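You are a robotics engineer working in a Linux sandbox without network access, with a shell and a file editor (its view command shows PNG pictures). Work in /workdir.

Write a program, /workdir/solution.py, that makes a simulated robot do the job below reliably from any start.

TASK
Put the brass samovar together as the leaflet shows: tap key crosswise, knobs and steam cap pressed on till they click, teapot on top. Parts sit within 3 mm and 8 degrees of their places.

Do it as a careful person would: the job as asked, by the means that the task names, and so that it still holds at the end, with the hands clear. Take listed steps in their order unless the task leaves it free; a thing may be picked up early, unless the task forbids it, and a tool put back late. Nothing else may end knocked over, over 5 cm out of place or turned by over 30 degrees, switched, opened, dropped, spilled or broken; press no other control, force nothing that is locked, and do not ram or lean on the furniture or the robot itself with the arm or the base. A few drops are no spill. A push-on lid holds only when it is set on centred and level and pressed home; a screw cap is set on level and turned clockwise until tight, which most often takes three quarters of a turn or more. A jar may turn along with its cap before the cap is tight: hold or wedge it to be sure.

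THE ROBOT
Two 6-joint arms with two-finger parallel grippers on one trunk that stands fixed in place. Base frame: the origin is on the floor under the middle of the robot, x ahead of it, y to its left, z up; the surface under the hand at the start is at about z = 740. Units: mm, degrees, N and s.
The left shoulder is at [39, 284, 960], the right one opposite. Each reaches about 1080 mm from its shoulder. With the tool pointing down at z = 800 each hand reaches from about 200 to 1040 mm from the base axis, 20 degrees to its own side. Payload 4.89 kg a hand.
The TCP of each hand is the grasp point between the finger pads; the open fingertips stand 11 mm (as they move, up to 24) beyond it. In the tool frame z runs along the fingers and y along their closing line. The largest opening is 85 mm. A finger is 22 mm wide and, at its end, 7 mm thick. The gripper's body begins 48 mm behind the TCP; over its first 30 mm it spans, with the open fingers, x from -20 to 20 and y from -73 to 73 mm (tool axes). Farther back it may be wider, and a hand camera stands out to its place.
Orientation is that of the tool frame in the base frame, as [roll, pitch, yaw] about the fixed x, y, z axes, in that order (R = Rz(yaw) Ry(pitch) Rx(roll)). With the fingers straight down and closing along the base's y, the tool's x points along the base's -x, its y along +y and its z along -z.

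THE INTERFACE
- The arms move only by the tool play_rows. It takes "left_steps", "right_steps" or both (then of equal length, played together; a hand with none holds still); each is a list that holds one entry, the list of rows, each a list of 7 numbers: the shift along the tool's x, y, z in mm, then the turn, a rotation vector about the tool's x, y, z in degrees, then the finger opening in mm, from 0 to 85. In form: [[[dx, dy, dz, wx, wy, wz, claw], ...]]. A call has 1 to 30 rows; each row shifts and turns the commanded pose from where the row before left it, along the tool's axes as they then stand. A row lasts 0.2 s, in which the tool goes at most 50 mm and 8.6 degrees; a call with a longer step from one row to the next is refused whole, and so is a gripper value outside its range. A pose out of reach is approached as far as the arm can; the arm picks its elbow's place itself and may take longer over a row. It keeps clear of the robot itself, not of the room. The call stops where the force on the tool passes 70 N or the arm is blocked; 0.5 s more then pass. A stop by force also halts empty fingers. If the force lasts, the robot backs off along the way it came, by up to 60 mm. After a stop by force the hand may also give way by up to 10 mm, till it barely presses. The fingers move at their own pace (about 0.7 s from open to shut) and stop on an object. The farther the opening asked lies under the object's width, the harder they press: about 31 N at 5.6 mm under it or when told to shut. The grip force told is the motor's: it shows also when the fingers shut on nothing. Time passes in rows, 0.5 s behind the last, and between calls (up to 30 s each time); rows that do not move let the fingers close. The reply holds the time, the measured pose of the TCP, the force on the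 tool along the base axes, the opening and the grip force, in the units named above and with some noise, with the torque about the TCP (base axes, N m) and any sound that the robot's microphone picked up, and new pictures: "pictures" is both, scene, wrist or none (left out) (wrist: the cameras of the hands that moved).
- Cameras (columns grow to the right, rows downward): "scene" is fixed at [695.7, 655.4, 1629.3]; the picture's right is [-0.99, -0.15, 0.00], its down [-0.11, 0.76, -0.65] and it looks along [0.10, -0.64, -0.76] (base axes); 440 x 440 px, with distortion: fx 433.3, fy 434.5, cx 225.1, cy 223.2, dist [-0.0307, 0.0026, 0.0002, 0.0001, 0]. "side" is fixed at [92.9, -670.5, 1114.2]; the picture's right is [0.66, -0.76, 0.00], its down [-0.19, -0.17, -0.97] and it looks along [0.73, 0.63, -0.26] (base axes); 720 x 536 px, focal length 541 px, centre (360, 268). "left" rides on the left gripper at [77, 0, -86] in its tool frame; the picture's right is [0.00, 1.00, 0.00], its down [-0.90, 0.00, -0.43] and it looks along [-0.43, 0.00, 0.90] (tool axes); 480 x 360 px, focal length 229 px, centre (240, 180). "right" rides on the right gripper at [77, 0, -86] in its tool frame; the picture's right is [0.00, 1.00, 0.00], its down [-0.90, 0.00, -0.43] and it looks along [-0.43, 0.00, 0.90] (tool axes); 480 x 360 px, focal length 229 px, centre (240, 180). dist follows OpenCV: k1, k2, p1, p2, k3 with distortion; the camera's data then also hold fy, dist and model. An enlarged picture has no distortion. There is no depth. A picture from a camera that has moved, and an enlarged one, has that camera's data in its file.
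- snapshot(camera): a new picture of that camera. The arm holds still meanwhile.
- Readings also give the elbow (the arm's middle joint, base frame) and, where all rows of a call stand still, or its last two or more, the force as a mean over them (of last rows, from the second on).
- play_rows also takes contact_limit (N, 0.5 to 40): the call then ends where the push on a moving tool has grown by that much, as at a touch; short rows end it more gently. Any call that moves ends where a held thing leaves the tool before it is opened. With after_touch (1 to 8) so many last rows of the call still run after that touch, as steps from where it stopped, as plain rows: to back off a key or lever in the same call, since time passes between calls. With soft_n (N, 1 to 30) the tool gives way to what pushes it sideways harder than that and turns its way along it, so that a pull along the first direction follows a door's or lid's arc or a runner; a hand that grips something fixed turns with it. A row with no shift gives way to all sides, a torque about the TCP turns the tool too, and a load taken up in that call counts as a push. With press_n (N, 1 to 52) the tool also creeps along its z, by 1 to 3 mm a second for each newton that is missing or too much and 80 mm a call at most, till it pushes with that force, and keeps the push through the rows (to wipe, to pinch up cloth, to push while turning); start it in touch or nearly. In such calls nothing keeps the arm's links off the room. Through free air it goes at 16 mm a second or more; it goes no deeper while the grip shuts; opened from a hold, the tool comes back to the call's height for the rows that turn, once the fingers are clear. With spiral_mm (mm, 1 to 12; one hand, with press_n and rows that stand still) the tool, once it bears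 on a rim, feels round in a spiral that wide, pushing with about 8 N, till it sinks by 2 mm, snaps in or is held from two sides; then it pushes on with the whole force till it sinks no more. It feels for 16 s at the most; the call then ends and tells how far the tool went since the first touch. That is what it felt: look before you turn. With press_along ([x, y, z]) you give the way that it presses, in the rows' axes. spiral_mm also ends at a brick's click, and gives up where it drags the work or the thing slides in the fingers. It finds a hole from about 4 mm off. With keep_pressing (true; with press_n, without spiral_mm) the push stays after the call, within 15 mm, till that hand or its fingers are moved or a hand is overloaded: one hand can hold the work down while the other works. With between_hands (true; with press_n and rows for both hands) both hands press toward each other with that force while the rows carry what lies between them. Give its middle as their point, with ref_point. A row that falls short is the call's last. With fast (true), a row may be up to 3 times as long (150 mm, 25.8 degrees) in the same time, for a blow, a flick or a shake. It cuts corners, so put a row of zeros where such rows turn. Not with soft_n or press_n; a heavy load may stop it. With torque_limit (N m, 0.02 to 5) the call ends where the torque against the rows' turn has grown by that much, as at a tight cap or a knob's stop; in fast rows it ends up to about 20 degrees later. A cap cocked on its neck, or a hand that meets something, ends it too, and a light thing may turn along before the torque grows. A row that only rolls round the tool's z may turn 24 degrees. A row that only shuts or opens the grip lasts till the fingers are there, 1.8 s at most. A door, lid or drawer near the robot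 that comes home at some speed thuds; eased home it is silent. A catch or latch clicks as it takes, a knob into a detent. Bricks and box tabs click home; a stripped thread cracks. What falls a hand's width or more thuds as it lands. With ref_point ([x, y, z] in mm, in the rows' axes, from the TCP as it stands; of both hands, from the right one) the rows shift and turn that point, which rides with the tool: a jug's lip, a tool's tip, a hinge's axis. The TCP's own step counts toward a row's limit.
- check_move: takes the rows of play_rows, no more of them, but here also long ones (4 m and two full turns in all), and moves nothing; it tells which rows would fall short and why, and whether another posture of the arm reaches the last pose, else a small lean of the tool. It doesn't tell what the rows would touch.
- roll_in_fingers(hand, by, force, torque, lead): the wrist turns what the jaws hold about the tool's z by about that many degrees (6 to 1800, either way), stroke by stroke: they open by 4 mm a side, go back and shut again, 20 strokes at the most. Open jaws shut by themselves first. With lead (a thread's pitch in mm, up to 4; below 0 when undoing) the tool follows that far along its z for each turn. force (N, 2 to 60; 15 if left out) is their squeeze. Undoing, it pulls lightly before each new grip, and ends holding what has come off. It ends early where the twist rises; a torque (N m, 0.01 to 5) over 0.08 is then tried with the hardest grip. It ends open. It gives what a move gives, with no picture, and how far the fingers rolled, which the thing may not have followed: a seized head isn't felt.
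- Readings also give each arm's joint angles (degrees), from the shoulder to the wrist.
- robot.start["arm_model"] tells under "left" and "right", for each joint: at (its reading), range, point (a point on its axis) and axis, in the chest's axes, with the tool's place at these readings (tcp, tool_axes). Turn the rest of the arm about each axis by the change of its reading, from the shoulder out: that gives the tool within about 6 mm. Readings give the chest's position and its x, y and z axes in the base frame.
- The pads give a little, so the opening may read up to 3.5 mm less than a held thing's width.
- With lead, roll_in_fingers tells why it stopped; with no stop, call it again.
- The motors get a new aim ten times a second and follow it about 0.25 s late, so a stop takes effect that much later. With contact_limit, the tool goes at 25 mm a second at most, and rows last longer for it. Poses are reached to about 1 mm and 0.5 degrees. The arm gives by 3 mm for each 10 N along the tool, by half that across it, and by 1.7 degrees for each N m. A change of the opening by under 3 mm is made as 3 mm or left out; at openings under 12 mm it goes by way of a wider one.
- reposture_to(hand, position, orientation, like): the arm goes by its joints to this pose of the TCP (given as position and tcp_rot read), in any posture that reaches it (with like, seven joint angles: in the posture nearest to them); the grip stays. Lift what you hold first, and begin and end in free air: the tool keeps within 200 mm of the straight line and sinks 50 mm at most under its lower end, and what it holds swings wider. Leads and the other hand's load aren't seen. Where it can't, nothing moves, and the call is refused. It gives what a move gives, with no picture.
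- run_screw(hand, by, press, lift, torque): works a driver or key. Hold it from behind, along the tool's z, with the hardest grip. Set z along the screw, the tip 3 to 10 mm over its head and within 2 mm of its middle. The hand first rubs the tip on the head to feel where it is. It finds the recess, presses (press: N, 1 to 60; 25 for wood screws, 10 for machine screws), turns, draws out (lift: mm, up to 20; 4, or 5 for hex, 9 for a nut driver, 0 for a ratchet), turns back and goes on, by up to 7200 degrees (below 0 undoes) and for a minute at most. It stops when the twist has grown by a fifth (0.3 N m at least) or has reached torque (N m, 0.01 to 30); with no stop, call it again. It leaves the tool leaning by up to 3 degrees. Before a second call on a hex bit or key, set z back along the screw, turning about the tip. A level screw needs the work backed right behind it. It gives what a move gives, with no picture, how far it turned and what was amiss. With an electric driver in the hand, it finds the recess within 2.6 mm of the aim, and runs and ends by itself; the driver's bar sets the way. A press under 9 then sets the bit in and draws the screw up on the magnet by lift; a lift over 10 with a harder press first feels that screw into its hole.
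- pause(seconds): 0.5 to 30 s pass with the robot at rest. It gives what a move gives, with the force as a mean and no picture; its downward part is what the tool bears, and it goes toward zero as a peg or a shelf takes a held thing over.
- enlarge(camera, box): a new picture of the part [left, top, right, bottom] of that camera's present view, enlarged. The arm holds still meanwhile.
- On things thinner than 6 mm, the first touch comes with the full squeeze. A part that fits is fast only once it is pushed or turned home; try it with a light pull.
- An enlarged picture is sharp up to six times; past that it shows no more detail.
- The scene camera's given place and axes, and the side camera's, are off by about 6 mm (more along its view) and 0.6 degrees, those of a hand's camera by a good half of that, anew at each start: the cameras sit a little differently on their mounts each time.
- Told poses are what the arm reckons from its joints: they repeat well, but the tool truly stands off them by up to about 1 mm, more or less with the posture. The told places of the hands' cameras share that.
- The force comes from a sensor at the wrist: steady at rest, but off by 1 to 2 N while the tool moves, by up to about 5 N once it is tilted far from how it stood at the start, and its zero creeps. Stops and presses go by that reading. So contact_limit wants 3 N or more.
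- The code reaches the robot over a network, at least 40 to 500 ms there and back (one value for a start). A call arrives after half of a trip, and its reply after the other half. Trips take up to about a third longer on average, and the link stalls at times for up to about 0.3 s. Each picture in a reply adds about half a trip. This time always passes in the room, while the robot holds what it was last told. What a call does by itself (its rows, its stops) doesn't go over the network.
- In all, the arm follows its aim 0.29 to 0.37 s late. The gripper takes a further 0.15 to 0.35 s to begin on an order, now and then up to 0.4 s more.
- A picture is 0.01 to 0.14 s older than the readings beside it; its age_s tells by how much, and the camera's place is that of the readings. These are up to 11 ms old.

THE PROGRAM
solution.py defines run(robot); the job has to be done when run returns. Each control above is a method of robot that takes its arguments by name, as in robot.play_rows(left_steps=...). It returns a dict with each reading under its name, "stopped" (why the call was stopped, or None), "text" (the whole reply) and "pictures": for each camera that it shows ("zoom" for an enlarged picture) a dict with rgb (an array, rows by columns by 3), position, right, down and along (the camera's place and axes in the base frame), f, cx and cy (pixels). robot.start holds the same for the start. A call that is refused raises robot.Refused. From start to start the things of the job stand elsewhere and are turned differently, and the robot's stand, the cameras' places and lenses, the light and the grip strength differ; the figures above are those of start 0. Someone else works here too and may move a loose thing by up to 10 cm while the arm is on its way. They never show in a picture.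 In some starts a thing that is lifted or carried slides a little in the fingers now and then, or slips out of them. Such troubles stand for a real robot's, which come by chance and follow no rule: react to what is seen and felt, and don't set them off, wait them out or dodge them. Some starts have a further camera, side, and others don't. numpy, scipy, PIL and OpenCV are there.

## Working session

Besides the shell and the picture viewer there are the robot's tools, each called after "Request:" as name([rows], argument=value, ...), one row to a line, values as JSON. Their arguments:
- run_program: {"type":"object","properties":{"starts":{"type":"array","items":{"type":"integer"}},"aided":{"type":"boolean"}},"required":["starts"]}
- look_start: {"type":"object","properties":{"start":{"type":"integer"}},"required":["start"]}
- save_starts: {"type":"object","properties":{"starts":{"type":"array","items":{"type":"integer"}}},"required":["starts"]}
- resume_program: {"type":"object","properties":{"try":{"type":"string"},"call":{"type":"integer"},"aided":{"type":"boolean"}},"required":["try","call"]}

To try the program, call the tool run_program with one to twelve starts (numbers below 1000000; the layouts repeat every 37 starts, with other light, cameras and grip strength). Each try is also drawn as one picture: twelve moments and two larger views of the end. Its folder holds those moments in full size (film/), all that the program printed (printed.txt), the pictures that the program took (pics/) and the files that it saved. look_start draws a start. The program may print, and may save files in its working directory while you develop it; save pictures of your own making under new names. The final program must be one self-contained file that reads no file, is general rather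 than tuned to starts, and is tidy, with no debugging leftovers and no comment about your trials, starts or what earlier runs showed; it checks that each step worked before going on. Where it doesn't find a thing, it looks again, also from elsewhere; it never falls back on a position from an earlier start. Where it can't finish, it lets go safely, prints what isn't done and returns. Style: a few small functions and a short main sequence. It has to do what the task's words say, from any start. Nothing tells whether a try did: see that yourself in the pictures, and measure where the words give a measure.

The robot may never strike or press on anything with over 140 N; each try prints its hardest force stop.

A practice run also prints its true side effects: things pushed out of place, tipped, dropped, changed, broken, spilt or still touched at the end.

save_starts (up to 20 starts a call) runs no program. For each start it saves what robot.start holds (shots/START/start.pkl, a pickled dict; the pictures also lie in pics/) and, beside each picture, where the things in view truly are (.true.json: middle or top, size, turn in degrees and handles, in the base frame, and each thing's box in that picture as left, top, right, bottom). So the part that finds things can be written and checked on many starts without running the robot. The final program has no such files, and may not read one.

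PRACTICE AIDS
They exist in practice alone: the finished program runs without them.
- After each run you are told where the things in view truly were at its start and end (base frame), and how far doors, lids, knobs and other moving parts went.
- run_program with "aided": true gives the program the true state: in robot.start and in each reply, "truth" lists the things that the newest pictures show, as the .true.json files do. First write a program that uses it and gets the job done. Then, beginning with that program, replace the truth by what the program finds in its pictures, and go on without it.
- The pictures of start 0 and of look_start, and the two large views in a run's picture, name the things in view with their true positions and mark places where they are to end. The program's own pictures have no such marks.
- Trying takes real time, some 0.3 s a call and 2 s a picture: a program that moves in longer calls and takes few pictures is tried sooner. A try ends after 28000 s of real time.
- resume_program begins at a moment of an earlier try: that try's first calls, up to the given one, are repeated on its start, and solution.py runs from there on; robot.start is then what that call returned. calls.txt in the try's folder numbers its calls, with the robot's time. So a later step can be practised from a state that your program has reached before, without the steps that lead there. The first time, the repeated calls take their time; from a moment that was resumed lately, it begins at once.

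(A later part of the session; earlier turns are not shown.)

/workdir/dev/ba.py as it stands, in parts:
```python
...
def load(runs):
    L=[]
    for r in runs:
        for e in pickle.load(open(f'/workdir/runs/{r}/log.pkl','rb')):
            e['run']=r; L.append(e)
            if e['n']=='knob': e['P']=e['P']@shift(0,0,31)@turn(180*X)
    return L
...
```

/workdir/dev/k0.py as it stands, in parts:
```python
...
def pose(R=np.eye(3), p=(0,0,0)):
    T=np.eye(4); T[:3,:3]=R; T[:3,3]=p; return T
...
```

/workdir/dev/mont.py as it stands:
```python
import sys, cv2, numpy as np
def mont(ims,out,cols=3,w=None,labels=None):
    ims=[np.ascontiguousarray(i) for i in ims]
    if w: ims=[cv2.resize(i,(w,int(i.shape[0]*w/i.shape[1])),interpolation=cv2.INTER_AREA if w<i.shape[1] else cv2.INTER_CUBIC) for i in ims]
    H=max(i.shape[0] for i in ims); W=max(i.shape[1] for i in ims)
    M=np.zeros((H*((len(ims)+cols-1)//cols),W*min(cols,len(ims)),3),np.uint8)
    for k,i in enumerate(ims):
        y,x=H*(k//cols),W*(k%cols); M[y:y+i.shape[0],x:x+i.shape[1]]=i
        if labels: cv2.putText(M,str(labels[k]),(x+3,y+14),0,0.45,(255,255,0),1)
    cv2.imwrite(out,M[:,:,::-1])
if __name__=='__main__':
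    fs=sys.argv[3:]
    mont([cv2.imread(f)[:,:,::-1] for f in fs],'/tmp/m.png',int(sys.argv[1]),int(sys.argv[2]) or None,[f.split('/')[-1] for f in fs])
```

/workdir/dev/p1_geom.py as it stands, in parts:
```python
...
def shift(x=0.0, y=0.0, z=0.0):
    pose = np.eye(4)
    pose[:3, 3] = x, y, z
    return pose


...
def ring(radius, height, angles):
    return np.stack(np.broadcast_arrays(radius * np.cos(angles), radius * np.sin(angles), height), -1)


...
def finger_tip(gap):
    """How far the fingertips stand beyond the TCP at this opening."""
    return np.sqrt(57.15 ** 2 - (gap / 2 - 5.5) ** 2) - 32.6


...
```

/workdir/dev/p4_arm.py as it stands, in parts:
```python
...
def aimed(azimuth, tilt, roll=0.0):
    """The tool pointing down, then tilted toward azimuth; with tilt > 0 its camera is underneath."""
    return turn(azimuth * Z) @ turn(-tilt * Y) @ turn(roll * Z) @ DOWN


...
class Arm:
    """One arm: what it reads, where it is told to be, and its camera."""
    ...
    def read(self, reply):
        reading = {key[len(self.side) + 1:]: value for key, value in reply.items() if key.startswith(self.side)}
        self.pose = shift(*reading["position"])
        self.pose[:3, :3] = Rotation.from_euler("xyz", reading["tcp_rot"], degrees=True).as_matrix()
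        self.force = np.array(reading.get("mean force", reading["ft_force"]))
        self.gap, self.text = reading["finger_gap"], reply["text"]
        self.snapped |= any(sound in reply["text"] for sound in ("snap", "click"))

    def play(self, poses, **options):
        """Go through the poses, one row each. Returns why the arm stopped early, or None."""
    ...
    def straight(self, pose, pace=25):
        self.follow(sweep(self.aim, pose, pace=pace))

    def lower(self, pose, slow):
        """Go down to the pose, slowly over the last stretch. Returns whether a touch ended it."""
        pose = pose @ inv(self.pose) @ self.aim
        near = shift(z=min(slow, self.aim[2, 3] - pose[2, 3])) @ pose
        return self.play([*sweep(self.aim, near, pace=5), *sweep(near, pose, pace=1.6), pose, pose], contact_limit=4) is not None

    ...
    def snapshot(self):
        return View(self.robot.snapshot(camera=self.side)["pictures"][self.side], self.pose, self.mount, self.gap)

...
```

```bash
cd /workdir && sed -n 1,400p runs/013_start3/dbg.txt | grep -n -A60 "PLAN steam cap" | cut -c1-170 | head -150
```

```text
84:  336 #155 PLAN steam cap right w 16.9 ('rest', array([659.8, -80. , 740. ]), 1) az113 tilt60 q6 43 sp25 -> az-30 tilt30 q6 54 sp48 5.7s
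85-  344 #157   look table steam cap sup 0.80 0.80 d [ 0.  -0.7  0. ] [0. 0. 0.] at [ 811.1 -135.1  748.4] 
86-  350 #159     lower z 764.9 to go [ 0.7 -0.4  0.4] F [ 1.3 -1.6 -1.2] gap 30.4  
87-  358 #163   look hand  steam cap sup 0.72 0.72 d [ 0.3 -0.1  0.3] [-0.   0.3  0. ] at [658.5 -79.8 757.8] 
88-  362 #165     lower z 771.1 to go [ 1.1  0.2 -8.7] F [-0.1 -1.2 -0.2] gap 16.8 touch 
89:  366 #167 PLAN steam cap left w 16.9 SEAT az-110 tilt10 q6 -83 sp53 -> az-21 tilt10 q6 -9 sp42 0.2s
90-  375 #170   look table steam cap sup 0.79 0.79 d [0.8 0.2 0.6] [ 0. -0.  0.] at [660.7 -79.8 740.6] 
91-  381 #172     lower z 772.3 to go [-0.8  0.7 -1.3] F [ 0.3 -0.9  0.9] gap 30.4  
92-  389 #176   look hand  steam cap sup 0.76 0.76 d [-0.1  0.5  0. ] [ 0.1  0.1 -0. ] at [869.5  98.1 943.4] 
93-  389 #177   look seat  lid sup 0.75 0.75 d [0.1 0.9 0.7] [0.  0.  0.3] at [821.3  99.4 905. ] 
94-  394 #179     lower z 948.7 to go [  0.2  -0.5 -10.6] F [ 0.2 -0.8  1. ] gap 16.8 touch 
95-  395 #180     press z 948.7 to go [-0.1  0.  -2.2] F [ 0.1 -0.7  3.8] gap 16.8  
96-  396 #181     press z 948.7 to go [-0.4  0.1 -4.4] F [-0.4 -0.6  6.9] gap 16.8  
97-  398 #182     press z 948.6 to go [-0.3  0.1 -6.5] F [ 1.1 -1.3  9.5] gap 16.8  
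98-  399 #183     press z 948.5 to go [-0.4  0.1 -8.6] F [ 0.5 -1.  14.1] gap 16.8  
99-  400 #184     press z 948.3 to go [ -1.3   0.4 -10.6] F [ 0.3 -0.6 17.1] gap 16.8  
100-  402 #185     press z 943.8 to go [-0.7  0.1 -8.3] F [ 0.9 -1.4 14.7] gap 16.8  
101-  403 #186     press z 944.0 to go [-0.5  0.  -1.9] F [ 0.8 -1.2  4.1] gap 16.8  
102-  406 #189   look put   steam cap sup 0.80 0.81 d [-0.6  1.   1.5] [-0.1  0.1  0. ] at [868.6  99.5 916.9] 
103-  406 #189 DO press_home
104-  413 #192     lower z 966.0 to go [-0.3  0.5 -4.9] F [-0.4 -0.4  1.9] gap 0.0 touch 
105-  414 #193     press z 965.8 to go [ 0.1  0.  -2. ] F [-0.2 -0.5  4. ] gap 0.0  
106-  416 #194     press z 965.6 to go [ 0.2  0.  -4. ] F [-0.1 -0.5  7.4] gap 0.0  
107-  417 #195     press z 965.4 to go [ 0.2  0.  -6. ] F [-0.3 -0.5 10.8] gap 0.0  
108-  418 #196     press z 965.3 to go [ 0.2  0.1 -8.1] F [-0.3 -0.4 14.1] gap 0.0  
109-  420 #197     press z 965.2 to go [ -0.1   0.3 -10.2] F [-0.3 -0.3 17.2] gap 0.0  
110-  421 #198     press z 964.4 to go [ -0.    0.5 -11.6] F [-0.1 -0.3 19.9] gap 0.0  
111-  422 #199     press z 964.2 to go [ -0.5   0.6 -13.6] F [ 0.1 -0.6 22.2] gap 0.0  
112-  423 #200     press z 964.1 to go [ -0.6   0.8 -15.7] F [ 0.3 -0.4 25.3] gap 0.0  
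113-  425 #201     press z 964.1 to go [ -0.3   0.7 -17.9] F [ 0.8 -0.8 28.8] gap 0.0  
114-  426 #202     press z 964.0 to go [ -0.6   0.9 -20. ] F [ 1.2 -0.3 31.8] gap 0.0  
115-  427 #203     press z 964.0 to go [ -1.2   1.  -22.2] F [ 1.8 -0.9 34.9] gap 0.0  
116-  429 #204     press z 963.9 to go [ -1.5   1.1 -24.3] F [ 2.1 -0.5 38.2] gap 0.0  
117-  430 #205     press z 963.9 to go [ -1.2   0.9 -26.5] F [ 2.1 -0.6 42.5] gap 0.0  
118-  431 #206     press z 963.8 to go [ -1.6   1.  -28.6] F [ 2.6 -0.4 45.5] gap 0.0  
119-  433 #207     press z 963.7 to go [ -2.2   0.9 -30.7] F [ 3.  -0.4 48.5] gap 0.0  
120-  434 #208     press z 963.6 to go [ -3.    0.7 -32.8] F [ 3.3 -0.5 51.5] gap 0.0  
121-  435 #209     press z 965.2 to go [-0.  -0.1 -8.2] F [ 0.2 -0.1 15.1] gap 0.0  
122:  437 #210 PLAN steam cap left w 16.9 SEAT az-11 tilt10 q6 2 sp42 -> az-21 tilt10 q6 -9 sp42 5.9s
123-  445 #212   look put   steam cap sup 0.77 0.79 d [ 0.3 -0.1  1.9] [ 0.2  0.1 -0. ] at [869.   99.4 916.6] 
124-  450 #214     lower z 948.1 to go [ 0.1  0.3 -0.4] F [ 0.1 -0.5  0.7] gap 30.9  
125-  456 #218   look hand  steam cap sup 0.72 0.73 d [-0.2 -0.1 -0.7] [ 0.2 -0.1 -0. ] at [868.9  98.4 943.1] 
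126-  456 #219   look seat  lid sup 0.74 0.74 d [-0.5  0.3  0.6] [-0.  -0.   0.4] at [820.8  99.7 904.9] 
127-  462 #221     lower z 948.1 to go [ -0.2  -0.2 -10. ] F [ 0.  -0.6  1.5] gap 16.8 touch 
128-  463 #222     press z 948.1 to go [ 0.   0.1 -2.2] F [-0.2 -0.3  4. ] gap 16.8  
129-  464 #223     press z 948.0 to go [-0.2  0.2 -4.3] F [-0.6 -0.2  7.3] gap 16.8  
130-  466 #224     press z 947.9 to go [-0.5  0.3 -6.4] F [-1.1 -0.  10.3] gap 16.8  
131-  467 #225     press z 947.6 to go [-0.4  0.3 -8.3] F [ 0.5 -0.6 14.1] gap 16.8  
132-  468 #226     press z 946.4 to go [-0.8  0.5 -9.3] F [-0.1 -0.2 15.7] gap 16.8  
133-  469 #227     press z 944.6 to go [-1.   0.6 -9.7] F [ 0.2 -0.4 17. ] gap 16.8  
134-  471 #228     press z 943.7 to go [ -1.    0.5 -11. ] F [ 0.5 -0.7 18. ] gap 16.8  
135-  472 #229     press z 941.1 to go [ -1.3   0.7 -10.6] F [ 0.4 -0.5 17.6] gap 16.8  
136-  473 #230     press z 941.4 to go [-0.6  0.5 -2.4] F [ 1.  -1.   5.5] gap 16.8  
137-  478 #233   look put   steam cap sup 0.83 0.84 d [-0.   0.6  1.7] [-0.  0.  0.] at [868.7  99.7 917. ] 
138-  478 #233 DO press_home
139-  484 #236     lower z 966.1 to go [ 0.1  0.2 -5.4] F [ 0.1 -0.6  0.9] gap 0.0 touch 
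140-  485 #237     press z 965.8 to go [ 0.   0.  -1.9] F [ 0.1 -0.5  3.9] gap 0.0  
141-  486 #238     press z 965.6 to go [ 0.   0.  -3.9] F [ 0.1 -0.4  7.1] gap 0.0  
142-  488 #239     press z 965.5 to go [ 0.2  0.2 -6. ] F [ 0.  -0.3 10.5] gap 0.0  
143-  489 #240     press z 965.4 to go [ 0.2  0.4 -8.1] F [-0.2 -0.3 13.8] gap 0.0  
144-  490 #241     press z 965.3 to go [ -0.    0.7 -10.2] F [-0.1 -0.2 16.9] gap 0.0  
145-  492 #242     press z 965.0 to go [ -0.7   0.5 -12.1] F [-0.1 -0.8 19.6] gap 0.0  
146-  493 #243     press z 964.3 to go [ -1.    0.7 -13.6] F [ 0.1 -0.7 21.9] gap 0.0  
147-  494 #244     press z 964.2 to go [ -1.4   0.9 -15.7] F [ 0.4 -0.8 25.2] gap 0.0  
148-  496 #245     press z 964.3 to go [ -0.7   0.8 -18. ] F [ 0.7 -0.8 28.3] gap 0.0  
149-  497 #246     press z 963.8 to go [ -1.2   0.9 -19.7] F [ 1.2 -0.5 31.3] gap 0.0  
150-  498 #247     press z 963.8 to go [ -1.2   0.7 -21.9] F [ 1.6 -0.7 34.6] gap 0.0  
151-  499 #248     press z 963.7 to go [ -1.2   0.7 -24. ] F [ 1.9 -0.7 37.7] gap 0.0  
152-  501 #249     press z 963.6 to go [ -1.5   0.5 -26.1] F [ 2.3 -0.7 40.8] gap 0.0  
153-  502 #250     press z 963.5 to go [ -2.2   0.4 -28.2] F [ 2.6 -0.7 43.7] gap 0.0  
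154-  503 #251     press z 963.4 to go [ -2.4   0.6 -30.3] F [ 3.1 -0.  48.1] gap 0.0  
155-  504 #252     press z 963.3 to go [ -3.    0.4 -32.4] F [ 3.5 -0.7 51.1] gap 0.0  
156-  506 #253     press z 965.5 to go [-0.1  0.4 -8.7] F [ 0.6 -0.5 14.8] gap 0.0  
157:  508 #254 PLAN steam cap left w 16.9 SEAT az-11 tilt10 q6 2 sp42 -> az-21 tilt10 q6 -8 sp43 5.1s
158-  514 #256   look put   steam cap sup 0.78 0.80 d [ 0.5 -0.2  2.1] [ 0.   0.2 -0. ] at [869.2  99.6 916.8] 
159-  520 #258     lower z 947.9 to go [-0.4 -0.2  0. ] F [ 0.4 -0.7  0.7] gap 30.9  
160-  526 #262   look hand  steam cap sup 0.80 0.80 d [ 0.1 -0.  -0.4] [-0.1 -0.2  0. ] at [868.2  99.3 943.3] 
161-  526 #263   look seat  lid sup 0.73 0.73 d [-0.   0.2  0.9] [-0.   0.   0.1] at [820.7  99.8 905.1] 
162-  531 #265     lower z 947.9 to go [ 0.3 -0.4 -9.6] F [ 0.3 -0.6  1.6] gap 16.4 touch 
163-  532 #266     press z 947.9 to go [-0.1  0.1 -2.2] F [ 0.2 -0.6  4.2] gap 16.4  
164-  534 #267     press z 947.8 to go [-0.3  0.2 -4.3] F [-0.2 -0.6  7.3] gap 16.4  
165-  535 #268     press z 947.8 to go [-0.3  0.1 -6.5] F [ 0.8 -1.  11.5] gap 16.4  
166-  536 #269     press z 947.3 to go [-0.8  0.3 -8.2] F [-0.1 -0.4 14.3] gap 16.8  
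167-  538 #270     press z 946.0 to go [-0.8  0.4 -9.1] F [ 0.5 -1.  15.1] gap 16.8  
168-  539 #271     press z 943.2 to go [-0.6  0.5 -8.5] F [ 0.7 -0.8 14.7] gap 16.8  
169-  540 #272     press z 943.4 to go [-0.3  0.4 -1.9] F [ 1.6 -1.3  4.1] gap 16.8  
170-  544 #275   look put   steam cap sup 0.81 0.81 d [-0.6  0.2  1.5] [-0.1  0.   0. ] at [868.1  99.6 917. ] 
171-  544 #275 DO press_home
172-  550 #278     lower z 966.1 to go [ 0.3  0.7 -5.1] F [ 0.3 -0.2  1.7] gap 0.0 touch 
173-  552 #279     press z 965.9 to go [-0.1  0.  -2. ] F [-0.  -0.2  3.9] gap 0.0  
174-  553 #280     press z 965.8 to go [-0.3  0.1 -4.1] F [-0.4 -0.2  6.9] gap 0.0  
175-  554 #281     press z 965.6 to go [-0.7  0.3 -6.1] F [-0.7 -0.1 10. ] gap 0.0  
176-  556 #282     press z 965.6 to go [-0.7  0.3 -8.3] F [-0.  -0.4 12.6] gap 0.0  
177-  557 #283     press z 965.0 to go [-0.7  0.2 -9.9] F [ 0.1 -0.1 17.3] gap 0.0  
178-  558 #284     press z 964.8 to go [ -0.7  -0.1 -11.9] F [-0.1 -0.6 19.6] gap 0.0  
179-  560 #285     press z 964.6 to go [ -0.8  -0.  -13.9] F [ 0.  -0.  22.2] gap 0.0  
180-  561 #286     press z 964.4 to go [ -1.2   0.1 -15.9] F [ 0.4 -0.  25.2] gap 0.0  
181-  562 #287     press z 964.4 to go [ -1.2   0.1 -18.1] F [ 0.7  0.  28.5] gap 0.0  
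182-  563 #288     press z 963.9 to go [ -1.9   0.3 -19.8] F [ 1.1  0.1 31.3] gap 0.0  
183-  565 #289     press z 963.9 to go [ -2.4   0.2 -22. ] F [ 1.3 -0.  34.4] gap 0.0  
184-  566 #290     press z 963.9 to go [ -2.3   0.2 -24.2] F [ 1.7  0.2 39. ] gap 0.0  
185-  567 #291     press z 963.9 to go [ -1.9  -0.1 -26.4] F [ 1.7 -0.3 42.3] gap 0.0  
186-  569 #292     press z 963.8 to go [ -2.2   0.3 -28.5] F [ 2.   0.5 45.3] gap 0.0  
187-  570 #293     press z 963.7 to go [ -2.5   0.1 -30.6] F [ 2.4 -0.1 48.3] gap 0.0  
188-  571 #294     press z 963.6 to go [ -2.9   0.3 -32.7] F [ 3.   0.4 51.4] gap 0.0  
189-  572 #295     press z 965.2 to go [-0.9  0.2 -8.1] F [ 0.4 -0.6 14.5] gap 0.0  
190:  574 #296 PLAN steam cap left w 16.9 SEAT az-10 tilt10 q6 2 sp42 -> az-20 tilt10 q6 -8 sp42 5.0s
191-  581 #298   look put   steam cap sup 0.76 0.80 d [ 0.7 -0.   2. ] [ 0.1  0.1 -0. ] at [868.8  99.7 916.7] 
192-  587 #300     lower z 948.6 to go [-0.8  0.1  0.4] F [-0.2 -0.4  0.9] gap 30.9  
193-  592 #304   look hand  steam cap sup 0.77 0.77 d [ 0.1 -0.3 -0.4] [ 0.1 -0.  -0. ] at [868.9  99.3 941.7] 
194-  592 #305   look seat  lid sup 0.73 0.73 d [-0.3  0.3  0.6] [-0.   0.  -0.2] at [820.4 100.1 904.8] 
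195-  597 #307     lower z 948.4 to go [ 0.1 -0.5 -8.8] F [ 0.4 -1.1  1.2] gap 16.8 touch 
196-  599 #308     press z 948.4 to go [-0.1  0.  -2.2] F [-0.1 -0.9  3.9] gap 16.8  
197-  600 #309     press z 948.3 to go [-0.3  0.1 -4.3] F [-0.5 -0.7  7. ] gap 16.8  
198-  601 #310     press z 948.4 to go [-1.1  0.3 -6.6] F [-0.8 -0.6 11.5] gap 16.8  
199-  602 #311     press z 948.1 to go [-1.5  0.4 -8.5] F [ 0.4 -1.  13.8] gap 16.8  
200-  604 #312     press z 946.6 to go [-1.7  0.4 -9.2] F [ 0.4 -1.  14.6] gap 16.8  
201-  605 #313     press z 943.7 to go [-1.1  0.1 -8.5] F [ 1.5 -0.9 13.6] gap 16.8  
202-  606 #314     press z 943.8 to go [-0.9  0.1 -1.8] F [ 1.4 -1.1  3.4] gap 16.8  
203-  610 #317   look put   steam cap sup 0.79 0.80 d [-1.3  0.6  1.5] [-0.   0.1  0. ] at [867.1 100.2 916.8] 
204-  610 #317 DO press_home
205-  616 #320     lower z 965.9 to go [ 0.1  0.1 -5.9] F [-0.3 -0.2  2. ] gap 0.0 touch 
206-  618 #321     press z 965.7 to go [ 0.  0. -2.] F [-0.5 -0.3  3.8] gap 0.0  
207-  619 #322     press z 965.5 to go [-0.1  0.1 -4. ] F [-0.8 -0.2  6.7] gap 0.0  
208-  620 #323     press z 965.4 to go [-0.5  0.3 -6.1] F [-1.1 -0.1  9.9] gap 0.0  
209-  622 #324     press z 965.4 to go [-0.7  0.5 -8.3] F [-0.4 -0.3 13.8] gap 0.0  
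210-  623 #325     press z 965.3 to go [ -0.7   0.7 -10.4] F [-0.2 -0.4 17.1] gap 0.0  
211-  624 #326     press z 964.5 to go [ -0.6   1.1 -11.8] F [-0.5 -0.6 19.6] gap 0.0  
212-  625 #327     press z 964.4 to go [ -0.5   1.  -13.9] F [-0.3 -1.  22.5] gap 0.0  
213-  627 #328     press z 964.4 to go [ -1.8   0.9 -16.1] F [ 0.2 -1.3 25.4] gap 0.0  
214-  628 #329     press z 964.3 to go [ -1.7   1.  -18.2] F [ 0.2 -0.8 28.6] gap 0.0  
215-  629 #330     press z 964.2 to go [ -1.7   1.2 -20.3] F [ 0.4 -0.7 31.6] gap 0.0  
216-  630 #331     press z 964.1 to go [ -1.9   1.2 -22.4] F [ 0.8 -1.3 34.7] gap 0.0  
217-  632 #332     press z 963.9 to go [ -1.6   1.3 -24.4] F [ 1.2 -0.8 39.4] gap 0.0  
218-  633 #333     press z 963.5 to go [ -2.1   0.8 -26.2] F [ 1.7 -0.9 42.9] gap 0.0  
219-  634 #334     press z 963.5 to go [ -2.1   0.7 -28.4] F [ 2.  -0.4 46.4] gap 0.0  
220-  636 #335     press z 963.4 to go [ -2.2   0.7 -30.5] F [ 2.3 -0.2 49.6] gap 0.0  
221-  637 #336     press z 963.3 to go [ -2.8   0.7 -32.6] F [ 2.8 -0.1 52.8] gap 0.0  
222-  638 #337     press z 964.9 to go [-0.5  0.7 -8.1] F [ 0.2 -0.4 15.1] gap 0.0  
223:  640 #338 PLAN steam cap left w 16.9 SEAT az-11 tilt10 q6 2 sp43 -> az-21 tilt10 q6 -8 sp43 5.3s
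224-  647 #340   look put   steam cap sup 0.76 0.79 d [ 0.9 -0.1  1.8] [ 0.1  0.  -0. ] at [868.  100.1 916.5] 
225-  653 #342     lower z 949.0 to go [-0.6  0.3 -0.1] F [-0.  -0.6  0.6] gap 30.9  
226-  658 #346   look hand  steam cap sup 0.76 0.77 d [ 0.2  0.1 -0.9] [ 0.1  0.  -0. ] at [868.5  99.6 942.8] 
227-  658 #347   look seat  lid sup 0.76 0.76 d [-1.   0.4  0.5] [-0.  -0.   0.3] at [819.4 100.5 904.8] 
228-  664 #349     lower z 948.7 to go [-0.3 -0.  -9.4] F [ 0.  -0.4  1. ] gap 16.8 touch 
229-  665 #350     press z 948.6 to go [ 0.   0.1 -2.1] F [-0.2 -0.4  3.7] gap 16.8  
230-  666 #351     press z 948.6 to go [-0.1  0.2 -4.3] F [-0.4 -0.3  6.9] gap 16.8  
231-  667 #352     press z 948.5 to go [ 0.2  0.1 -6.4] F [ 0.9 -0.8 11.3] gap 16.8  
232-  669 #353     press z 948.4 to go [ 0.3  0.2 -8.5] F [-0.6 -0.2 14.8] gap 16.8  
233-  670 #354     press z 946.2 to go [-0.2  0.1 -8.5] F [-0.6 -1.5 15. ] gap 16.8  
```

```bash
cd /workdir && grep -n -B22 -A3 "heard: snap" runs/013_start3/dbg.txt | tail -28 | cut -c1-150; grep -A75 "PLAN steam cap.*SEAT" runs/013_start2/dbg.txt | cut -c1-150 | head -120 | grep -v "^--" | awk 'NR<=200' | grep -B14 -A1 "heard" ; sed -n 188,194p runs/013_start3/calls.txt | cut -c1-200
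```

```text
85-  344 #157   look table steam cap sup 0.80 0.80 d [ 0.  -0.7  0. ] [0. 0. 0.] at [ 811.1 -135.1  748.4] 
--
261-  731 #391     lower z 949.3 to go [ 0.9 -0.9 -9.6] F [ 0.  -0.4  1.4] gap 16.8 touch 
262-  732 #392     press z 949.2 to go [ 0.   0.  -2.1] F [-0.2 -0.4  3.8] gap 16.8  
263-  734 #393     press z 949.2 to go [ 0.   0.  -4.3] F [-0.3 -0.3  7.2] gap 16.8  
264-  735 #394     press z 949.1 to go [-0.1  0.1 -6.4] F [-0.5 -0.2 11.8] gap 16.8  
265-  736 #395     press z 949.0 to go [-0.4  0.3 -8.5] F [-0.6 -0.1 15.1] gap 16.8  
266-  737 #396     press z 948.8 to go [ -0.5  -0.1 -10.5] F [ 0.1 -2.  17.6] gap 16.8  
267-  739 #397     press z 944.2 to go [-0.2 -0.2 -8.1] F [ 0.5 -0.8 15.2] gap 16.8  
268-  740 #398     press z 944.4 to go [ 0.2 -0.2 -1.8] F [ 1.  -1.   4.8] gap 16.8  
269-  744 #401   look put   steam cap sup 0.82 0.83 d [-0.7  0.2  1.7] [-0.  0.  0.] at [867.1 101.  917.2] 
270-  744 #401 DO press_home
271-  751 #404     lower z 966.0 to go [ 0.3  0.3 -4.7] F [-0.4  0.   1.7] gap 0.0 touch 
272-  752 #405     press z 965.9 to go [ 0.1  0.  -2.1] F [-0.4 -0.2  4. ] gap 0.0  
273-  753 #406     press z 965.7 to go [ 0.2  0.  -4.1] F [-0.4 -0.2  7.3] gap 0.0  
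274-  755 #407     press z 965.5 to go [ 0.2  0.1 -6.1] F [-0.5 -0.1 10.6] gap 0.0  
275-  756 #408     press z 965.3 to go [ 0.4  0.2 -8.1] F [-0.7 -0.  13.6] gap 0.0  
276-  757 #409     press z 965.2 to go [ -0.2   0.2 -10.2] F [-0.7 -0.1 17.9] gap 0.0  
277-  758 #410     press z 965.0 to go [ -0.2   0.4 -12.2] F [-0.5 -0.3 20.6] gap 0.0  
278-  760 #411     press z 964.4 to go [ -0.2   0.8 -13.8] F [-0.2 -0.3 22.6] gap 0.0  
279-  761 #412     press z 964.2 to go [ -0.7   0.6 -15.8] F [ 0.1 -0.3 25.2] gap 0.0  
280-  762 #413     press z 964.1 to go [ -1.3   0.7 -17.9] F [ 0.4 -0.4 28.4] gap 0.0  
281-  764 #414     press z 964.0 to go [ -1.    0.8 -20. ] F [ 0.5 -0.5 31.6] gap 0.0  
282-  765 #415     press z 963.8 to go [ -1.6   1.  -22. ] F [ 0.8 -0.2 34.9] gap 0.0  
283:  766 #416     press z 963.7 to go [ -1.9   0.8 -24.1] F [ 1.2 -0.3 39. ] gap 0.0  ['heard: snap']
284-  768 #417     press z 964.5 to go [-0.5  0.5 -5.6] F [ 0.7 -1.4 10.4] gap 0.0  
285-  769 #418 PLAN crown left w 74 SEAT az-50 tilt20 q6 -13 sp31 -> az-20 tilt20 q6 -7 sp65 0.1s
286-  774 #420   look table crown sup 0.64 0.64 d [-0.1  0.3  0.5] [0. 0. 0.] at [ 731.4 -269.2  740.6] 
188 406.5 s play_rows
189 406.6 s enlarge
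190 408.6 s play_rows
191 410.3 s play_rows
192 413.0 s play_rows
193 414.3 s play_rows
194 415.6 s play_rows
```

```bash
cd /workdir/dev && cat > x1.py <<'EOF'

np.set_printoptions(precision=1, suppress=True, linewidth=200)
def run(robot):
    f = open('dbg.txt', 'w')
    arm = Arm.__new__(Arm); arm.robot, arm.side, arm.snapped = robot, 'left', False
    arm.read(robot.pause(seconds=0.5)); arm.aim, arm.opening = arm.pose, 0.0
    rest = arm.force
    n = [0]
    def truth():
        r = robot.snapshot(camera='left')
        out = []
        for t in r['truth']['things'] if isinstance(r['truth'], dict) else r['truth']:
            if t['name'] in ('steam cap', 'samovar lid', 'samovar urn'): out.append((t['name'][-3:], t['centre'], t['tilt'], t.get('foot_top_z')))
        return out
    def note(s=''): print(s, arm.pose[:3, 3], arm.force - rest, arm.snapped, truth(), file=f, flush=True)
    note()
    arm.lower(shift(z=-14) @ arm.aim, 99); note('touch')
    start = arm.pose
    for _ in range(25):
        if arm.snapped or (arm.force - rest)[2] > 33: break
        arm.play([shift(*0.6 * (start - arm.pose)[:2, 3], -2.2) @ arm.aim] * 3); note('press')
    c = arm.aim
    for r in 1, 2, 3:
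        for a in range(0, 360, 45):
            if arm.snapped: break
            arm.play([shift(*ring(r, 0, np.radians(a))) @ c] * 3); note('r%d a%d' % (r, a))
    arm.play([shift(z=25) @ c] * 5); note('up')
    f.close()
EOF
cat p1_geom.py p1_parts.py p2_fit.py p3_find.py p4_arm.py x1.py > ../solution.py
```

```text
(no output)
```

Request:
resume_program(try="013_start3", call=191, aided=true)

```text
start 3: the program ran to its end; ended at 466 s after 76 calls; force stops 0; side effects: none; picture: runs/014_start3/film.png
truly, at the start (base frame, mm): fire grate middle [830.0, 561.0, 755.0], turned 18.0 degrees; samovar urn middle [888.0, 298.0, 824.0], turned 89.0 degrees; tap key middle [707.0, 107.0, 768.0], turned 161.0 degrees; samovar lid middle [832.0, -47.0, 753.0], turned 94.0 degrees; samovar crown middle [732.0, -269.0, 756.0], turned 104.0 degrees; small teapot middle [897.0, -347.0, 773.0], turned 77.0 degrees; small teapot lid middle [680.0, 41.0, 755.0], turned 21.0 degrees; lid knob middle [716.0, -97.0, 751.0], turned 19.0 degrees; lid knob middle [647.0, -78.0, 751.0], turned -132.0 degrees; steam cap middle [816.0, -147.0, 748.0], turned -67.0 degrees; key block middle [655.0, 330.0, 753.0], turned -90.0 degrees
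truly, at the end (base frame, mm): fire grate middle [821.0, 101.0, 785.0], turned -102.0 degrees; samovar urn middle [792.0, 100.0, 865.0], turned -90.0 degrees; tap key middle [730.0, 100.0, 848.0], turned -90.0 degrees; samovar lid middle [821.0, 100.0, 918.0], turned -91.0 degrees; samovar crown middle [732.0, -269.0, 756.0], turned 104.0 degrees; small teapot middle [897.0, -347.0, 773.0], turned 77.0 degrees; small teapot lid middle [680.0, 41.0, 755.0], turned 21.0 degrees; lid knob middle [820.0, 52.0, 931.0], turned -101.0 degrees; lid knob middle [821.0, 148.0, 931.0], turned 139.0 degrees; steam cap middle [869.0, 99.0, 929.0], turned -133.0 degrees; samovar stand middle [820.0, 100.0, 767.0], turned -90.0 degrees; leaflet middle [1106.0, -78.0, 873.0], turned -84.0 degrees; key block middle [655.0, 330.0, 753.0], turned -90.0 degrees
```

```bash
cd /workdir && cat runs/014_start3/dbg.txt | cut -c1-220; ls runs/014_start3/pics | head -5;  ls runs/014_start3/pics | wc -l
```

```text
 [864.9  99.1 974.4] [0. 0. 0.] False [('urn', [792.0, 100.0, 865.0], 0, [781.0, 949.0]), ('lid', [821.0, 100.0, 918.0], 0, [905.0, 932.0]), ('cap', [869.0, 100.0, 929.0], 0, [916.0, 942.0])]
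touch [864.6  99.  966. ] [ 0.3 -0.2  0.9] False [('urn', [792.0, 100.0, 865.0], 0, [781.0, 949.0]), ('lid', [821.0, 100.0, 918.0], 0, [905.0, 932.0]), ('cap', [869.0, 100.0, 929.0], 0, [916.0, 942.0])]
press [864.5  99.  965.9] [ 0.5 -0.1  3.2] False [('urn', [792.0, 100.0, 865.0], 0, [781.0, 949.0]), ('lid', [821.0, 100.0, 918.0], 0, [905.0, 932.0]), ('cap', [869.0, 100.0, 929.0], 0, [916.0, 942.0])]
press [864.4  98.9 965.7] [ 0.4 -0.   6.5] False [('urn', [792.0, 100.0, 865.0], 0, [781.0, 949.0]), ('lid', [821.0, 100.0, 918.0], 0, [905.0, 932.0]), ('cap', [869.0, 100.0, 929.0], 0, [916.0, 942.0])]
press [864.4  98.9 965.5] [0.4 0.  9.9] False [('urn', [792.0, 100.0, 865.0], 0, [781.0, 949.0]), ('lid', [821.0, 100.0, 918.0], 0, [905.0, 932.0]), ('cap', [869.0, 100.0, 929.0], 0, [916.0, 942.0])]
press [864.7  99.1 965.5] [ 0.2  0.2 14.4] False [('urn', [792.0, 100.0, 865.0], 0, [781.0, 949.0]), ('lid', [821.0, 100.0, 919.0], 0, [905.0, 932.0]), ('cap', [869.0, 99.0, 929.0], 0, [916.0, 942.0])]
press [865.1  98.9 965.4] [ 0.3  0.2 17.7] False [('urn', [792.0, 100.0, 865.0], 0, [781.0, 950.0]), ('lid', [821.0, 100.0, 919.0], 0, [905.0, 932.0]), ('cap', [869.0, 99.0, 929.0], 0, [916.0, 942.0])]
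press [864.7  99.  964.7] [ 0.2  0.2 19.8] False [('urn', [793.0, 100.0, 866.0], 1, [781.0, 951.0]), ('lid', [823.0, 100.0, 919.0], 1, [905.0, 933.0]), ('cap', [870.0, 99.0, 928.0], 4, [915.0, 942.0])]
press [865.   98.9 964.5] [ 0.4  0.4 22.4] False [('urn', [793.0, 100.0, 866.0], 1, [780.0, 952.0]), ('lid', [823.0, 100.0, 919.0], 1, [904.0, 934.0]), ('cap', [870.0, 99.0, 928.0], 5, [914.0, 942.0])]
press [865.   98.9 964.4] [ 0.7  0.3 25.3] False [('urn', [793.0, 100.0, 866.0], 1, [780.0, 952.0]), ('lid', [823.0, 100.0, 919.0], 1, [904.0, 934.0]), ('cap', [870.0, 99.0, 928.0], 5, [914.0, 942.0])]
press [865.1  98.9 964.3] [ 1.   0.3 28.3] False [('urn', [793.0, 100.0, 866.0], 1, [780.0, 952.0]), ('lid', [823.0, 100.0, 919.0], 1, [904.0, 934.0]), ('cap', [871.0, 99.0, 928.0], 5, [914.0, 942.0])]
press [864.5  99.1 964.2] [ 1.4 -0.1 31. ] False [('urn', [793.0, 100.0, 866.0], 1, [780.0, 952.0]), ('lid', [823.0, 100.0, 919.0], 1, [904.0, 934.0]), ('cap', [870.0, 99.0, 928.0], 6, [914.0, 942.0])]
press [864.9  98.9 964.2] [ 1.7  0.1 34.9] False [('urn', [794.0, 100.0, 866.0], 1, [780.0, 953.0]), ('lid', [824.0, 100.0, 919.0], 1, [904.0, 934.0]), ('cap', [871.0, 99.0, 928.0], 6, [914.0, 942.0])]
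r1 a0 [865.9  98.9 964. ] [ 2.   0.  35.5] False [('urn', [794.0, 100.0, 867.0], 2, [780.0, 954.0]), ('lid', [824.0, 100.0, 919.0], 2, [904.0, 935.0]), ('cap', [872.0, 99.0, 928.0], 5, [914.0, 942.0])]
r1 a45 [866.1  99.5 964.1] [ 2.2 -0.7 35.7] False [('urn', [794.0, 100.0, 867.0], 2, [780.0, 954.0]), ('lid', [825.0, 100.0, 919.0], 2, [904.0, 935.0]), ('cap', [872.0, 100.0, 928.0], 5, [914.0, 942.0])]
r1 a90 [865.   99.3 964.1] [ 2.3 -0.9 35.9] False [('urn', [794.0, 100.0, 866.0], 1, [780.0, 953.0]), ('lid', [824.0, 100.0, 919.0], 1, [904.0, 934.0]), ('cap', [871.0, 100.0, 928.0], 6, [914.0, 942.0])]
r1 a135 [864.9  99.2 964.1] [ 2.3 -0.6 35.8] False [('urn', [793.0, 100.0, 866.0], 1, [780.0, 952.0]), ('lid', [824.0, 100.0, 919.0], 1, [904.0, 934.0]), ('cap', [871.0, 100.0, 928.0], 6, [914.0, 942.0])]
r1 a180 [863.9  98.8 964.1] [ 2.   0.3 35.8] False [('urn', [793.0, 100.0, 866.0], 1, [780.0, 952.0]), ('lid', [823.0, 100.0, 919.0], 1, [904.0, 934.0]), ('cap', [870.0, 99.0, 928.0], 6, [914.0, 942.0])]
r1 a225 [864.6  98.4 964. ] [ 2.   0.9 35.6] False [('urn', [793.0, 100.0, 866.0], 1, [780.0, 952.0]), ('lid', [824.0, 100.0, 919.0], 1, [904.0, 934.0]), ('cap', [871.0, 99.0, 928.0], 6, [914.0, 942.0])]
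r1 a270 [864.6  98.4 964. ] [ 2.   0.9 35.6] False [('urn', [793.0, 100.0, 866.0], 1, [780.0, 952.0]), ('lid', [823.0, 100.0, 919.0], 1, [904.0, 934.0]), ('cap', [871.0, 99.0, 928.0], 6, [914.0, 942.0])]
r1 a315 [865.8  98.5 964.1] [ 2.3  0.4 35.5] False [('urn', [794.0, 100.0, 867.0], 2, [780.0, 953.0]), ('lid', [824.0, 100.0, 919.0], 2, [904.0, 935.0]), ('cap', [871.0, 99.0, 928.0], 5, [914.0, 942.0])]
r2 a0 [867.5  98.9 963.9] [ 2.4 -0.2 34.3] False [('urn', [795.0, 100.0, 867.0], 2, [780.0, 955.0]), ('lid', [826.0, 100.0, 920.0], 2, [904.0, 936.0]), ('cap', [873.0, 99.0, 928.0], 5, [914.0, 942.0])]
r2 a45 [866.6  99.7 964. ] [ 2.2 -0.9 34.1] False [('urn', [794.0, 100.0, 867.0], 2, [780.0, 955.0]), ('lid', [825.0, 100.0, 920.0], 2, [904.0, 935.0]), ('cap', [872.0, 100.0, 928.0], 5, [914.0, 942.0])]
r2 a90 [865.9 100.6 964.1] [ 2.1 -1.4 33.9] False [('urn', [794.0, 100.0, 867.0], 2, [780.0, 954.0]), ('lid', [824.0, 100.0, 919.0], 2, [904.0, 935.0]), ('cap', [872.0, 100.0, 928.0], 6, [914.0, 942.0])]
r2 a135 [864.2  99.4 964.1] [ 2.2 -0.7 35.6] False [('urn', [793.0, 100.0, 866.0], 1, [780.0, 952.0]), ('lid', [823.0, 100.0, 919.0], 1, [904.0, 934.0]), ('cap', [870.0, 100.0, 928.0], 6, [914.0, 942.0])]
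r2 a180 [863.4  99.  964.2] [ 2.   0.3 35.7] False [('urn', [793.0, 100.0, 866.0], 1, [781.0, 951.0]), ('lid', [822.0, 100.0, 919.0], 1, [905.0, 933.0]), ('cap', [869.0, 99.0, 928.0], 6, [914.0, 942.0])]
r2 a225 [864.   98.3 964.1] [ 1.9  1.5 35.5] False [('urn', [793.0, 100.0, 866.0], 1, [780.0, 952.0]), ('lid', [823.0, 100.0, 919.0], 1, [904.0, 934.0]), ('cap', [870.0, 99.0, 928.0], 6, [914.0, 942.0])]
r2 a270 [866.   97.8 964.1] [ 2.4  1.9 35.4] False [('urn', [794.0, 99.0, 867.0], 2, [780.0, 954.0]), ('lid', [824.0, 99.0, 919.0], 2, [904.0, 935.0]), ('cap', [871.0, 98.0, 928.0], 5, [914.0, 942.0])]
r2 a315 [866.6  98.3 964. ] [ 2.3  1.2 34.4] False [('urn', [794.0, 100.0, 867.0], 2, [780.0, 954.0]), ('lid', [825.0, 100.0, 920.0], 2, [904.0, 935.0]), ('cap', [872.0, 99.0, 928.0], 5, [914.0, 942.0])]
r3 a0 [868.4  99.1 963.8] [ 2.6 -0.3 34.5] False [('urn', [795.0, 100.0, 868.0], 3, [779.0, 956.0]), ('lid', [827.0, 100.0, 920.0], 3, [903.0, 936.0]), ('cap', [874.0, 99.0, 928.0], 4, [914.0, 942.0])]
r3 a45 [867.6  99.9 963.7] [ 2.5 -1.3 34.3] False [('urn', [795.0, 100.0, 868.0], 2, [779.0, 956.0]), ('lid', [826.0, 100.0, 920.0], 2, [904.0, 936.0]), ('cap', [873.0, 100.0, 928.0], 5, [914.0, 942.0])]
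r3 a90 [865.6 100.8 964.1] [ 2.  -1.8 34.4] False [('urn', [794.0, 100.0, 867.0], 2, [780.0, 954.0]), ('lid', [824.0, 100.0, 919.0], 2, [904.0, 935.0]), ('cap', [872.0, 100.0, 928.0], 6, [914.0, 942.0])]
r3 a135 [863.1 100.2 964. ] [ 1.7 -1.4 35.8] False [('urn', [793.0, 100.0, 866.0], 1, [780.0, 951.0]), ('lid', [822.0, 100.0, 919.0], 1, [905.0, 933.0]), ('cap', [869.0, 100.0, 928.0], 7, [914.0, 943.0])]
r3 a180 [862.5  99.1 964.3] [ 1.5  0.3 36.1] False [('urn', [792.0, 100.0, 865.0], 0, [781.0, 950.0]), ('lid', [822.0, 100.0, 919.0], 0, [905.0, 933.0]), ('cap', [868.0, 99.0, 928.0], 6, [914.0, 943.0])]
r3 a225 [863.2  98.1 964. ] [ 1.4  2.2 35.8] False [('urn', [793.0, 99.0, 866.0], 1, [780.0, 951.0]), ('lid', [822.0, 100.0, 919.0], 1, [904.0, 933.0]), ('cap', [869.0, 99.0, 928.0], 6, [914.0, 943.0])]
r3 a270 [865.3  97.  964.1] [ 2.1  2.7 34.6] False [('urn', [794.0, 99.0, 867.0], 2, [779.0, 954.0]), ('lid', [824.0, 99.0, 919.0], 2, [904.0, 935.0]), ('cap', [871.0, 98.0, 928.0], 6, [914.0, 942.0])]
r3 a315 [867.3  97.4 963.6] [ 2.7  2.  34.7] False [('urn', [795.0, 100.0, 867.0], 2, [779.0, 956.0]), ('lid', [826.0, 99.0, 920.0], 2, [903.0, 936.0]), ('cap', [873.0, 98.0, 928.0], 5, [914.0, 942.0])]
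up [863.9  99.8 966.9] [ 0.5 -0.1  0.1] False [('urn', [792.0, 100.0, 865.0], 0, [781.0, 949.0]), ('lid', [821.0, 100.0, 918.0], 0, [905.0, 932.0]), ('cap', [869.0, 99.0, 929.0], 0, [916.0, 942.0])]
230_left.json
230_left.png
232_left.json
232_left.png
234_left.json
76
```

```bash
cd /workdir/dev && cat > x1.py <<'EOF'

np.set_printoptions(precision=1, suppress=True, linewidth=200)
AZ, TILT, OUT = -55, 15, 0.5
def run(robot):
    f = open('dbg.txt', 'w')
    arm = Arm.__new__(Arm); arm.robot, arm.side, arm.snapped = robot, 'left', False
    arm.read(robot.pause(seconds=0.5)); arm.aim, arm.opening = arm.pose, 0.0
    def truth():
        r = robot.snapshot(camera='left')
        out = []
        for t in r['truth']['things'] if isinstance(r['truth'], dict) else r['truth']:
            if t['name'] in ('steam cap', 'samovar lid'): out.append((t['name'][-3:], t['centre'], t['tilt'], t.get('foot_top_z')))
        return out
    def note(s=''): print(s, arm.pose[:3, 3], arm.force - rest, arm.gap, arm.snapped, truth(), file=f, flush=True)
    tool = shift(868.6, 99.5, 916.6 + 20.2) @ aimed(AZ, TILT) @ shift(x=-11 - OUT, z=-finger_tip(12))
    arm.straight(shift(z=25) @ arm.aim); arm.opening = 12
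    arm.straight(shift(z=25) @ tool); arm.straight(shift(z=10) @ tool)
    rest = arm.force
    print(tool, file=f); note()
    arm.lower(shift(z=-4) @ tool, 99); note('touch')
    start = arm.pose
    for _ in range(25):
        if arm.snapped or (arm.force - rest)[2] > 45: break
        arm.play([shift(*0.6 * (start - arm.pose)[:2, 3], -2.2) @ arm.aim] * 3); note('press')
    arm.play([shift(z=25) @ arm.aim] * 5); note('up')
    f.close()
EOF
cat p1_geom.py p1_parts.py p2_fit.py p3_find.py p4_arm.py x1.py > ../solution.py
```

```text
(no output)
```

Request:
resume_program(try="013_start3", call=191, aided=true)

```text
start 3: the program ran to its end; ended at 455 s after 53 calls; force stops 0; side effects: sv lid is still touched; sv vent is still touched; picture: runs/015_start3/film.png
truly, at the start (base frame, mm): fire grate middle [830.0, 561.0, 755.0], turned 18.0 degrees; samovar urn middle [888.0, 298.0, 824.0], turned 89.0 degrees; tap key middle [707.0, 107.0, 768.0], turned 161.0 degrees; samovar lid middle [832.0, -47.0, 753.0], turned 94.0 degrees; samovar crown middle [732.0, -269.0, 756.0], turned 104.0 degrees; small teapot middle [897.0, -347.0, 773.0], turned 77.0 degrees; small teapot lid middle [680.0, 41.0, 755.0], turned 21.0 degrees; lid knob middle [716.0, -97.0, 751.0], turned 19.0 degrees; lid knob middle [647.0, -78.0, 751.0], turned -132.0 degrees; steam cap middle [816.0, -147.0, 748.0], turned -67.0 degrees; key block middle [655.0, 330.0, 753.0], turned -90.0 degrees
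truly, at the end (base frame, mm): samovar urn middle [792.0, 100.0, 865.0], turned -90.0 degrees; tap key middle [730.0, 99.0, 848.0], turned -90.0 degrees; samovar lid middle [820.0, 100.0, 918.0], turned -90.0 degrees; samovar crown middle [732.0, -269.0, 756.0], turned 104.0 degrees; small teapot middle [897.0, -347.0, 773.0], turned 77.0 degrees; small teapot lid middle [680.0, 41.0, 755.0], turned 21.0 degrees; lid knob middle [820.0, 52.0, 930.0], turned -100.0 degrees; lid knob middle [820.0, 148.0, 930.0], turned 139.0 degrees; steam cap middle [868.0, 100.0, 929.0], turned -131.0 degrees; samovar stand middle [820.0, 100.0, 767.0], turned -90.0 degrees; leaflet middle [1106.0, -78.0, 873.0], turned -84.0 degrees; key block middle [655.0, 330.0, 753.0], turned -90.0 degrees
```

```bash
cd /workdir && cat runs/015_start3/dbg.txt | cut -c1-220
```

```text
[[ -0.6   0.8   0.1 871.3]
 [  0.8   0.6  -0.2  95.6]
 [ -0.3   0.   -1.  963.5]
 [  0.    0.    0.    1. ]]
 [871.   94.9 973.6] [0. 0. 0.] 12.0 False [('lid', [821.0, 100.0, 918.0], 0, [905.0, 932.0]), ('cap', [869.0, 100.0, 929.0], 0, [916.0, 942.0])]
touch [871.4  95.3 961.7] [-0.1  0.1  4.4] 12.4 False [('lid', [821.0, 100.0, 918.0], 0, [905.0, 932.0]), ('cap', [868.0, 99.0, 929.0], 0, [916.0, 942.0])]
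press [871.4  95.3 961.6] [-0.  -0.1  3.4] 12.4 False [('lid', [821.0, 100.0, 918.0], 0, [905.0, 932.0]), ('cap', [869.0, 99.0, 929.0], 0, [916.0, 942.0])]
press [871.5  95.6 961.2] [-0.2 -0.1  6.4] 13.2 False [('lid', [821.0, 100.0, 918.0], 0, [905.0, 932.0]), ('cap', [869.0, 99.0, 929.0], 0, [916.0, 942.0])]
press [871.6  95.6 960.8] [-0.3 -0.1  9.5] 13.7 False [('lid', [821.0, 100.0, 918.0], 0, [905.0, 932.0]), ('cap', [869.0, 99.0, 929.0], 0, [916.0, 942.0])]
press [871.7  95.  952. ] [-0.1 -0.2  8.8] 19.5 False [('lid', [821.0, 100.0, 918.0], 0, [905.0, 932.0]), ('cap', [868.0, 99.0, 930.0], 1, [916.0, 943.0])]
press [870.9  95.  952.3] [ 1.  -0.5  3.1] 16.8 False [('lid', [820.0, 100.0, 918.0], 0, [905.0, 932.0]), ('cap', [868.0, 99.0, 929.0], 1, [916.0, 942.0])]
press [871.2  95.4 952.2] [-0.3 -1.3  6.6] 16.8 False [('lid', [820.0, 100.0, 918.0], 0, [905.0, 932.0]), ('cap', [868.0, 100.0, 929.0], 1, [916.0, 942.0])]
press [871.3  95.4 952.1] [-0.2 -0.3  9.9] 16.8 False [('lid', [820.0, 100.0, 918.0], 0, [905.0, 932.0]), ('cap', [868.0, 100.0, 929.0], 0, [916.0, 942.0])]
press [871.6  95.3 951.7] [-0.3 -0.2 12.2] 16.8 False [('lid', [820.0, 100.0, 919.0], 0, [905.0, 932.0]), ('cap', [869.0, 100.0, 929.0], 1, [916.0, 942.0])]
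press [871.9  95.1 947.7] [-0.5 -0.2 10.4] 16.4 False [('lid', [820.0, 100.0, 918.0], 0, [905.0, 932.0]), ('cap', [869.0, 100.0, 929.0], 1, [916.0, 942.0])]
press [871.6  95.2 945.9] [-0.4 -0.1 10.7] 16.4 False [('lid', [820.0, 100.0, 918.0], 0, [905.0, 932.0]), ('cap', [869.0, 100.0, 929.0], 1, [916.0, 942.0])]
press [871.2  95.4 945.3] [ 0.8 -0.3 12.2] 16.4 False [('lid', [820.0, 100.0, 918.0], 0, [905.0, 932.0]), ('cap', [868.0, 100.0, 929.0], 1, [916.0, 942.0])]
press [871.7  95.2 942.2] [-0.6 -0.1 11.8] 16.4 False [('lid', [820.0, 100.0, 919.0], 0, [905.0, 932.0]), ('cap', [868.0, 100.0, 929.0], 1, [916.0, 942.0])]
press [871.5  95.2 941.6] [ 1.  -0.7 13.8] 16.4 False [('lid', [820.0, 100.0, 918.0], 0, [905.0, 932.0]), ('cap', [868.0, 100.0, 929.0], 1, [916.0, 942.0])]
press [871.8  95.2 941.5] [-0.5 -0.1 16.6] 16.4 False [('lid', [821.0, 100.0, 918.0], 0, [905.0, 932.0]), ('cap', [869.0, 100.0, 929.0], 1, [916.0, 942.0])]
press [871.4  95.2 941.4] [ 0.7 -0.7 21.2] 16.4 False [('lid', [820.0, 100.0, 918.0], 0, [905.0, 932.0]), ('cap', [868.0, 100.0, 929.0], 1, [916.0, 942.0])]
press [871.4  95.3 941.4] [ 1.1 -0.8 24.6] 16.4 False [('lid', [820.0, 100.0, 918.0], 0, [905.0, 932.0]), ('cap', [868.0, 100.0, 929.0], 1, [916.0, 942.0])]
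press [871.4  95.3 941.4] [ 0.9 -0.7 28. ] 16.4 False [('lid', [820.0, 100.0, 918.0], 0, [905.0, 932.0]), ('cap', [868.0, 100.0, 929.0], 1, [916.0, 942.0])]
press [871.4  95.3 941.3] [ 0.8 -0.7 31.3] 16.4 False [('lid', [821.0, 100.0, 918.0], 0, [905.0, 932.0]), ('cap', [868.0, 100.0, 929.0], 1, [916.0, 942.0])]
press [871.5  95.3 941.3] [ 0.8 -0.6 34.6] 16.4 False [('lid', [821.0, 100.0, 918.0], 0, [905.0, 932.0]), ('cap', [868.0, 100.0, 929.0], 1, [916.0, 942.0])]
press [871.6  95.3 941.3] [ 0.7 -0.7 37.8] 16.4 False [('lid', [821.0, 100.0, 918.0], 0, [905.0, 932.0]), ('cap', [868.0, 100.0, 929.0], 1, [916.0, 942.0])]
press [871.9  95.3 941.2] [ 0.5 -0.6 42.3] 16.4 False [('lid', [821.0, 100.0, 919.0], 0, [905.0, 932.0]), ('cap', [869.0, 100.0, 929.0], 1, [916.0, 942.0])]
press [872.   95.4 941.2] [ 1.5 -1.1 45.7] 16.4 False [('lid', [821.0, 100.0, 919.0], 0, [905.0, 932.0]), ('cap', [869.0, 100.0, 929.0], 1, [916.0, 942.0])]
up [871.2  95.5 941.4] [ 1.7 -0.9  6. ] 16.4 False [('lid', [820.0, 100.0, 918.0], 0, [905.0, 932.0]), ('cap', [868.0, 100.0, 929.0], 1, [916.0, 942.0])]
```

```bash
cd /workdir/dev && cat > /tmp/a.py <<'EOF'
import sys; sys.path.insert(0,'/workdir/dev')
from lib import *
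L=pickle.load(open('/workdir/runs/013_start3/log.pkl','rb'))
ims=[];lab=[]
for e in L:
    if e['kind'] in('table','put  ') and e['name'] in('steam cap','left knob') and e['n']<200:
        ims.append(e['view']['rgb']); lab.append('%d %s'%(e['n'],e['name']))
import glob
fs=sorted(glob.glob('/workdir/runs/015_start3/pics/*left.png'))
im=cv2.imread(fs[4])[:,:,::-1]; ims.append(cv2.resize(im[60:240,120:360],(480,360),interpolation=cv2.INTER_CUBIC)); lab.append('press')
mont(ims,'/tmp/m.png',3,480,lab)
EOF
python /tmp/a.py
```

```text
(no output)
```

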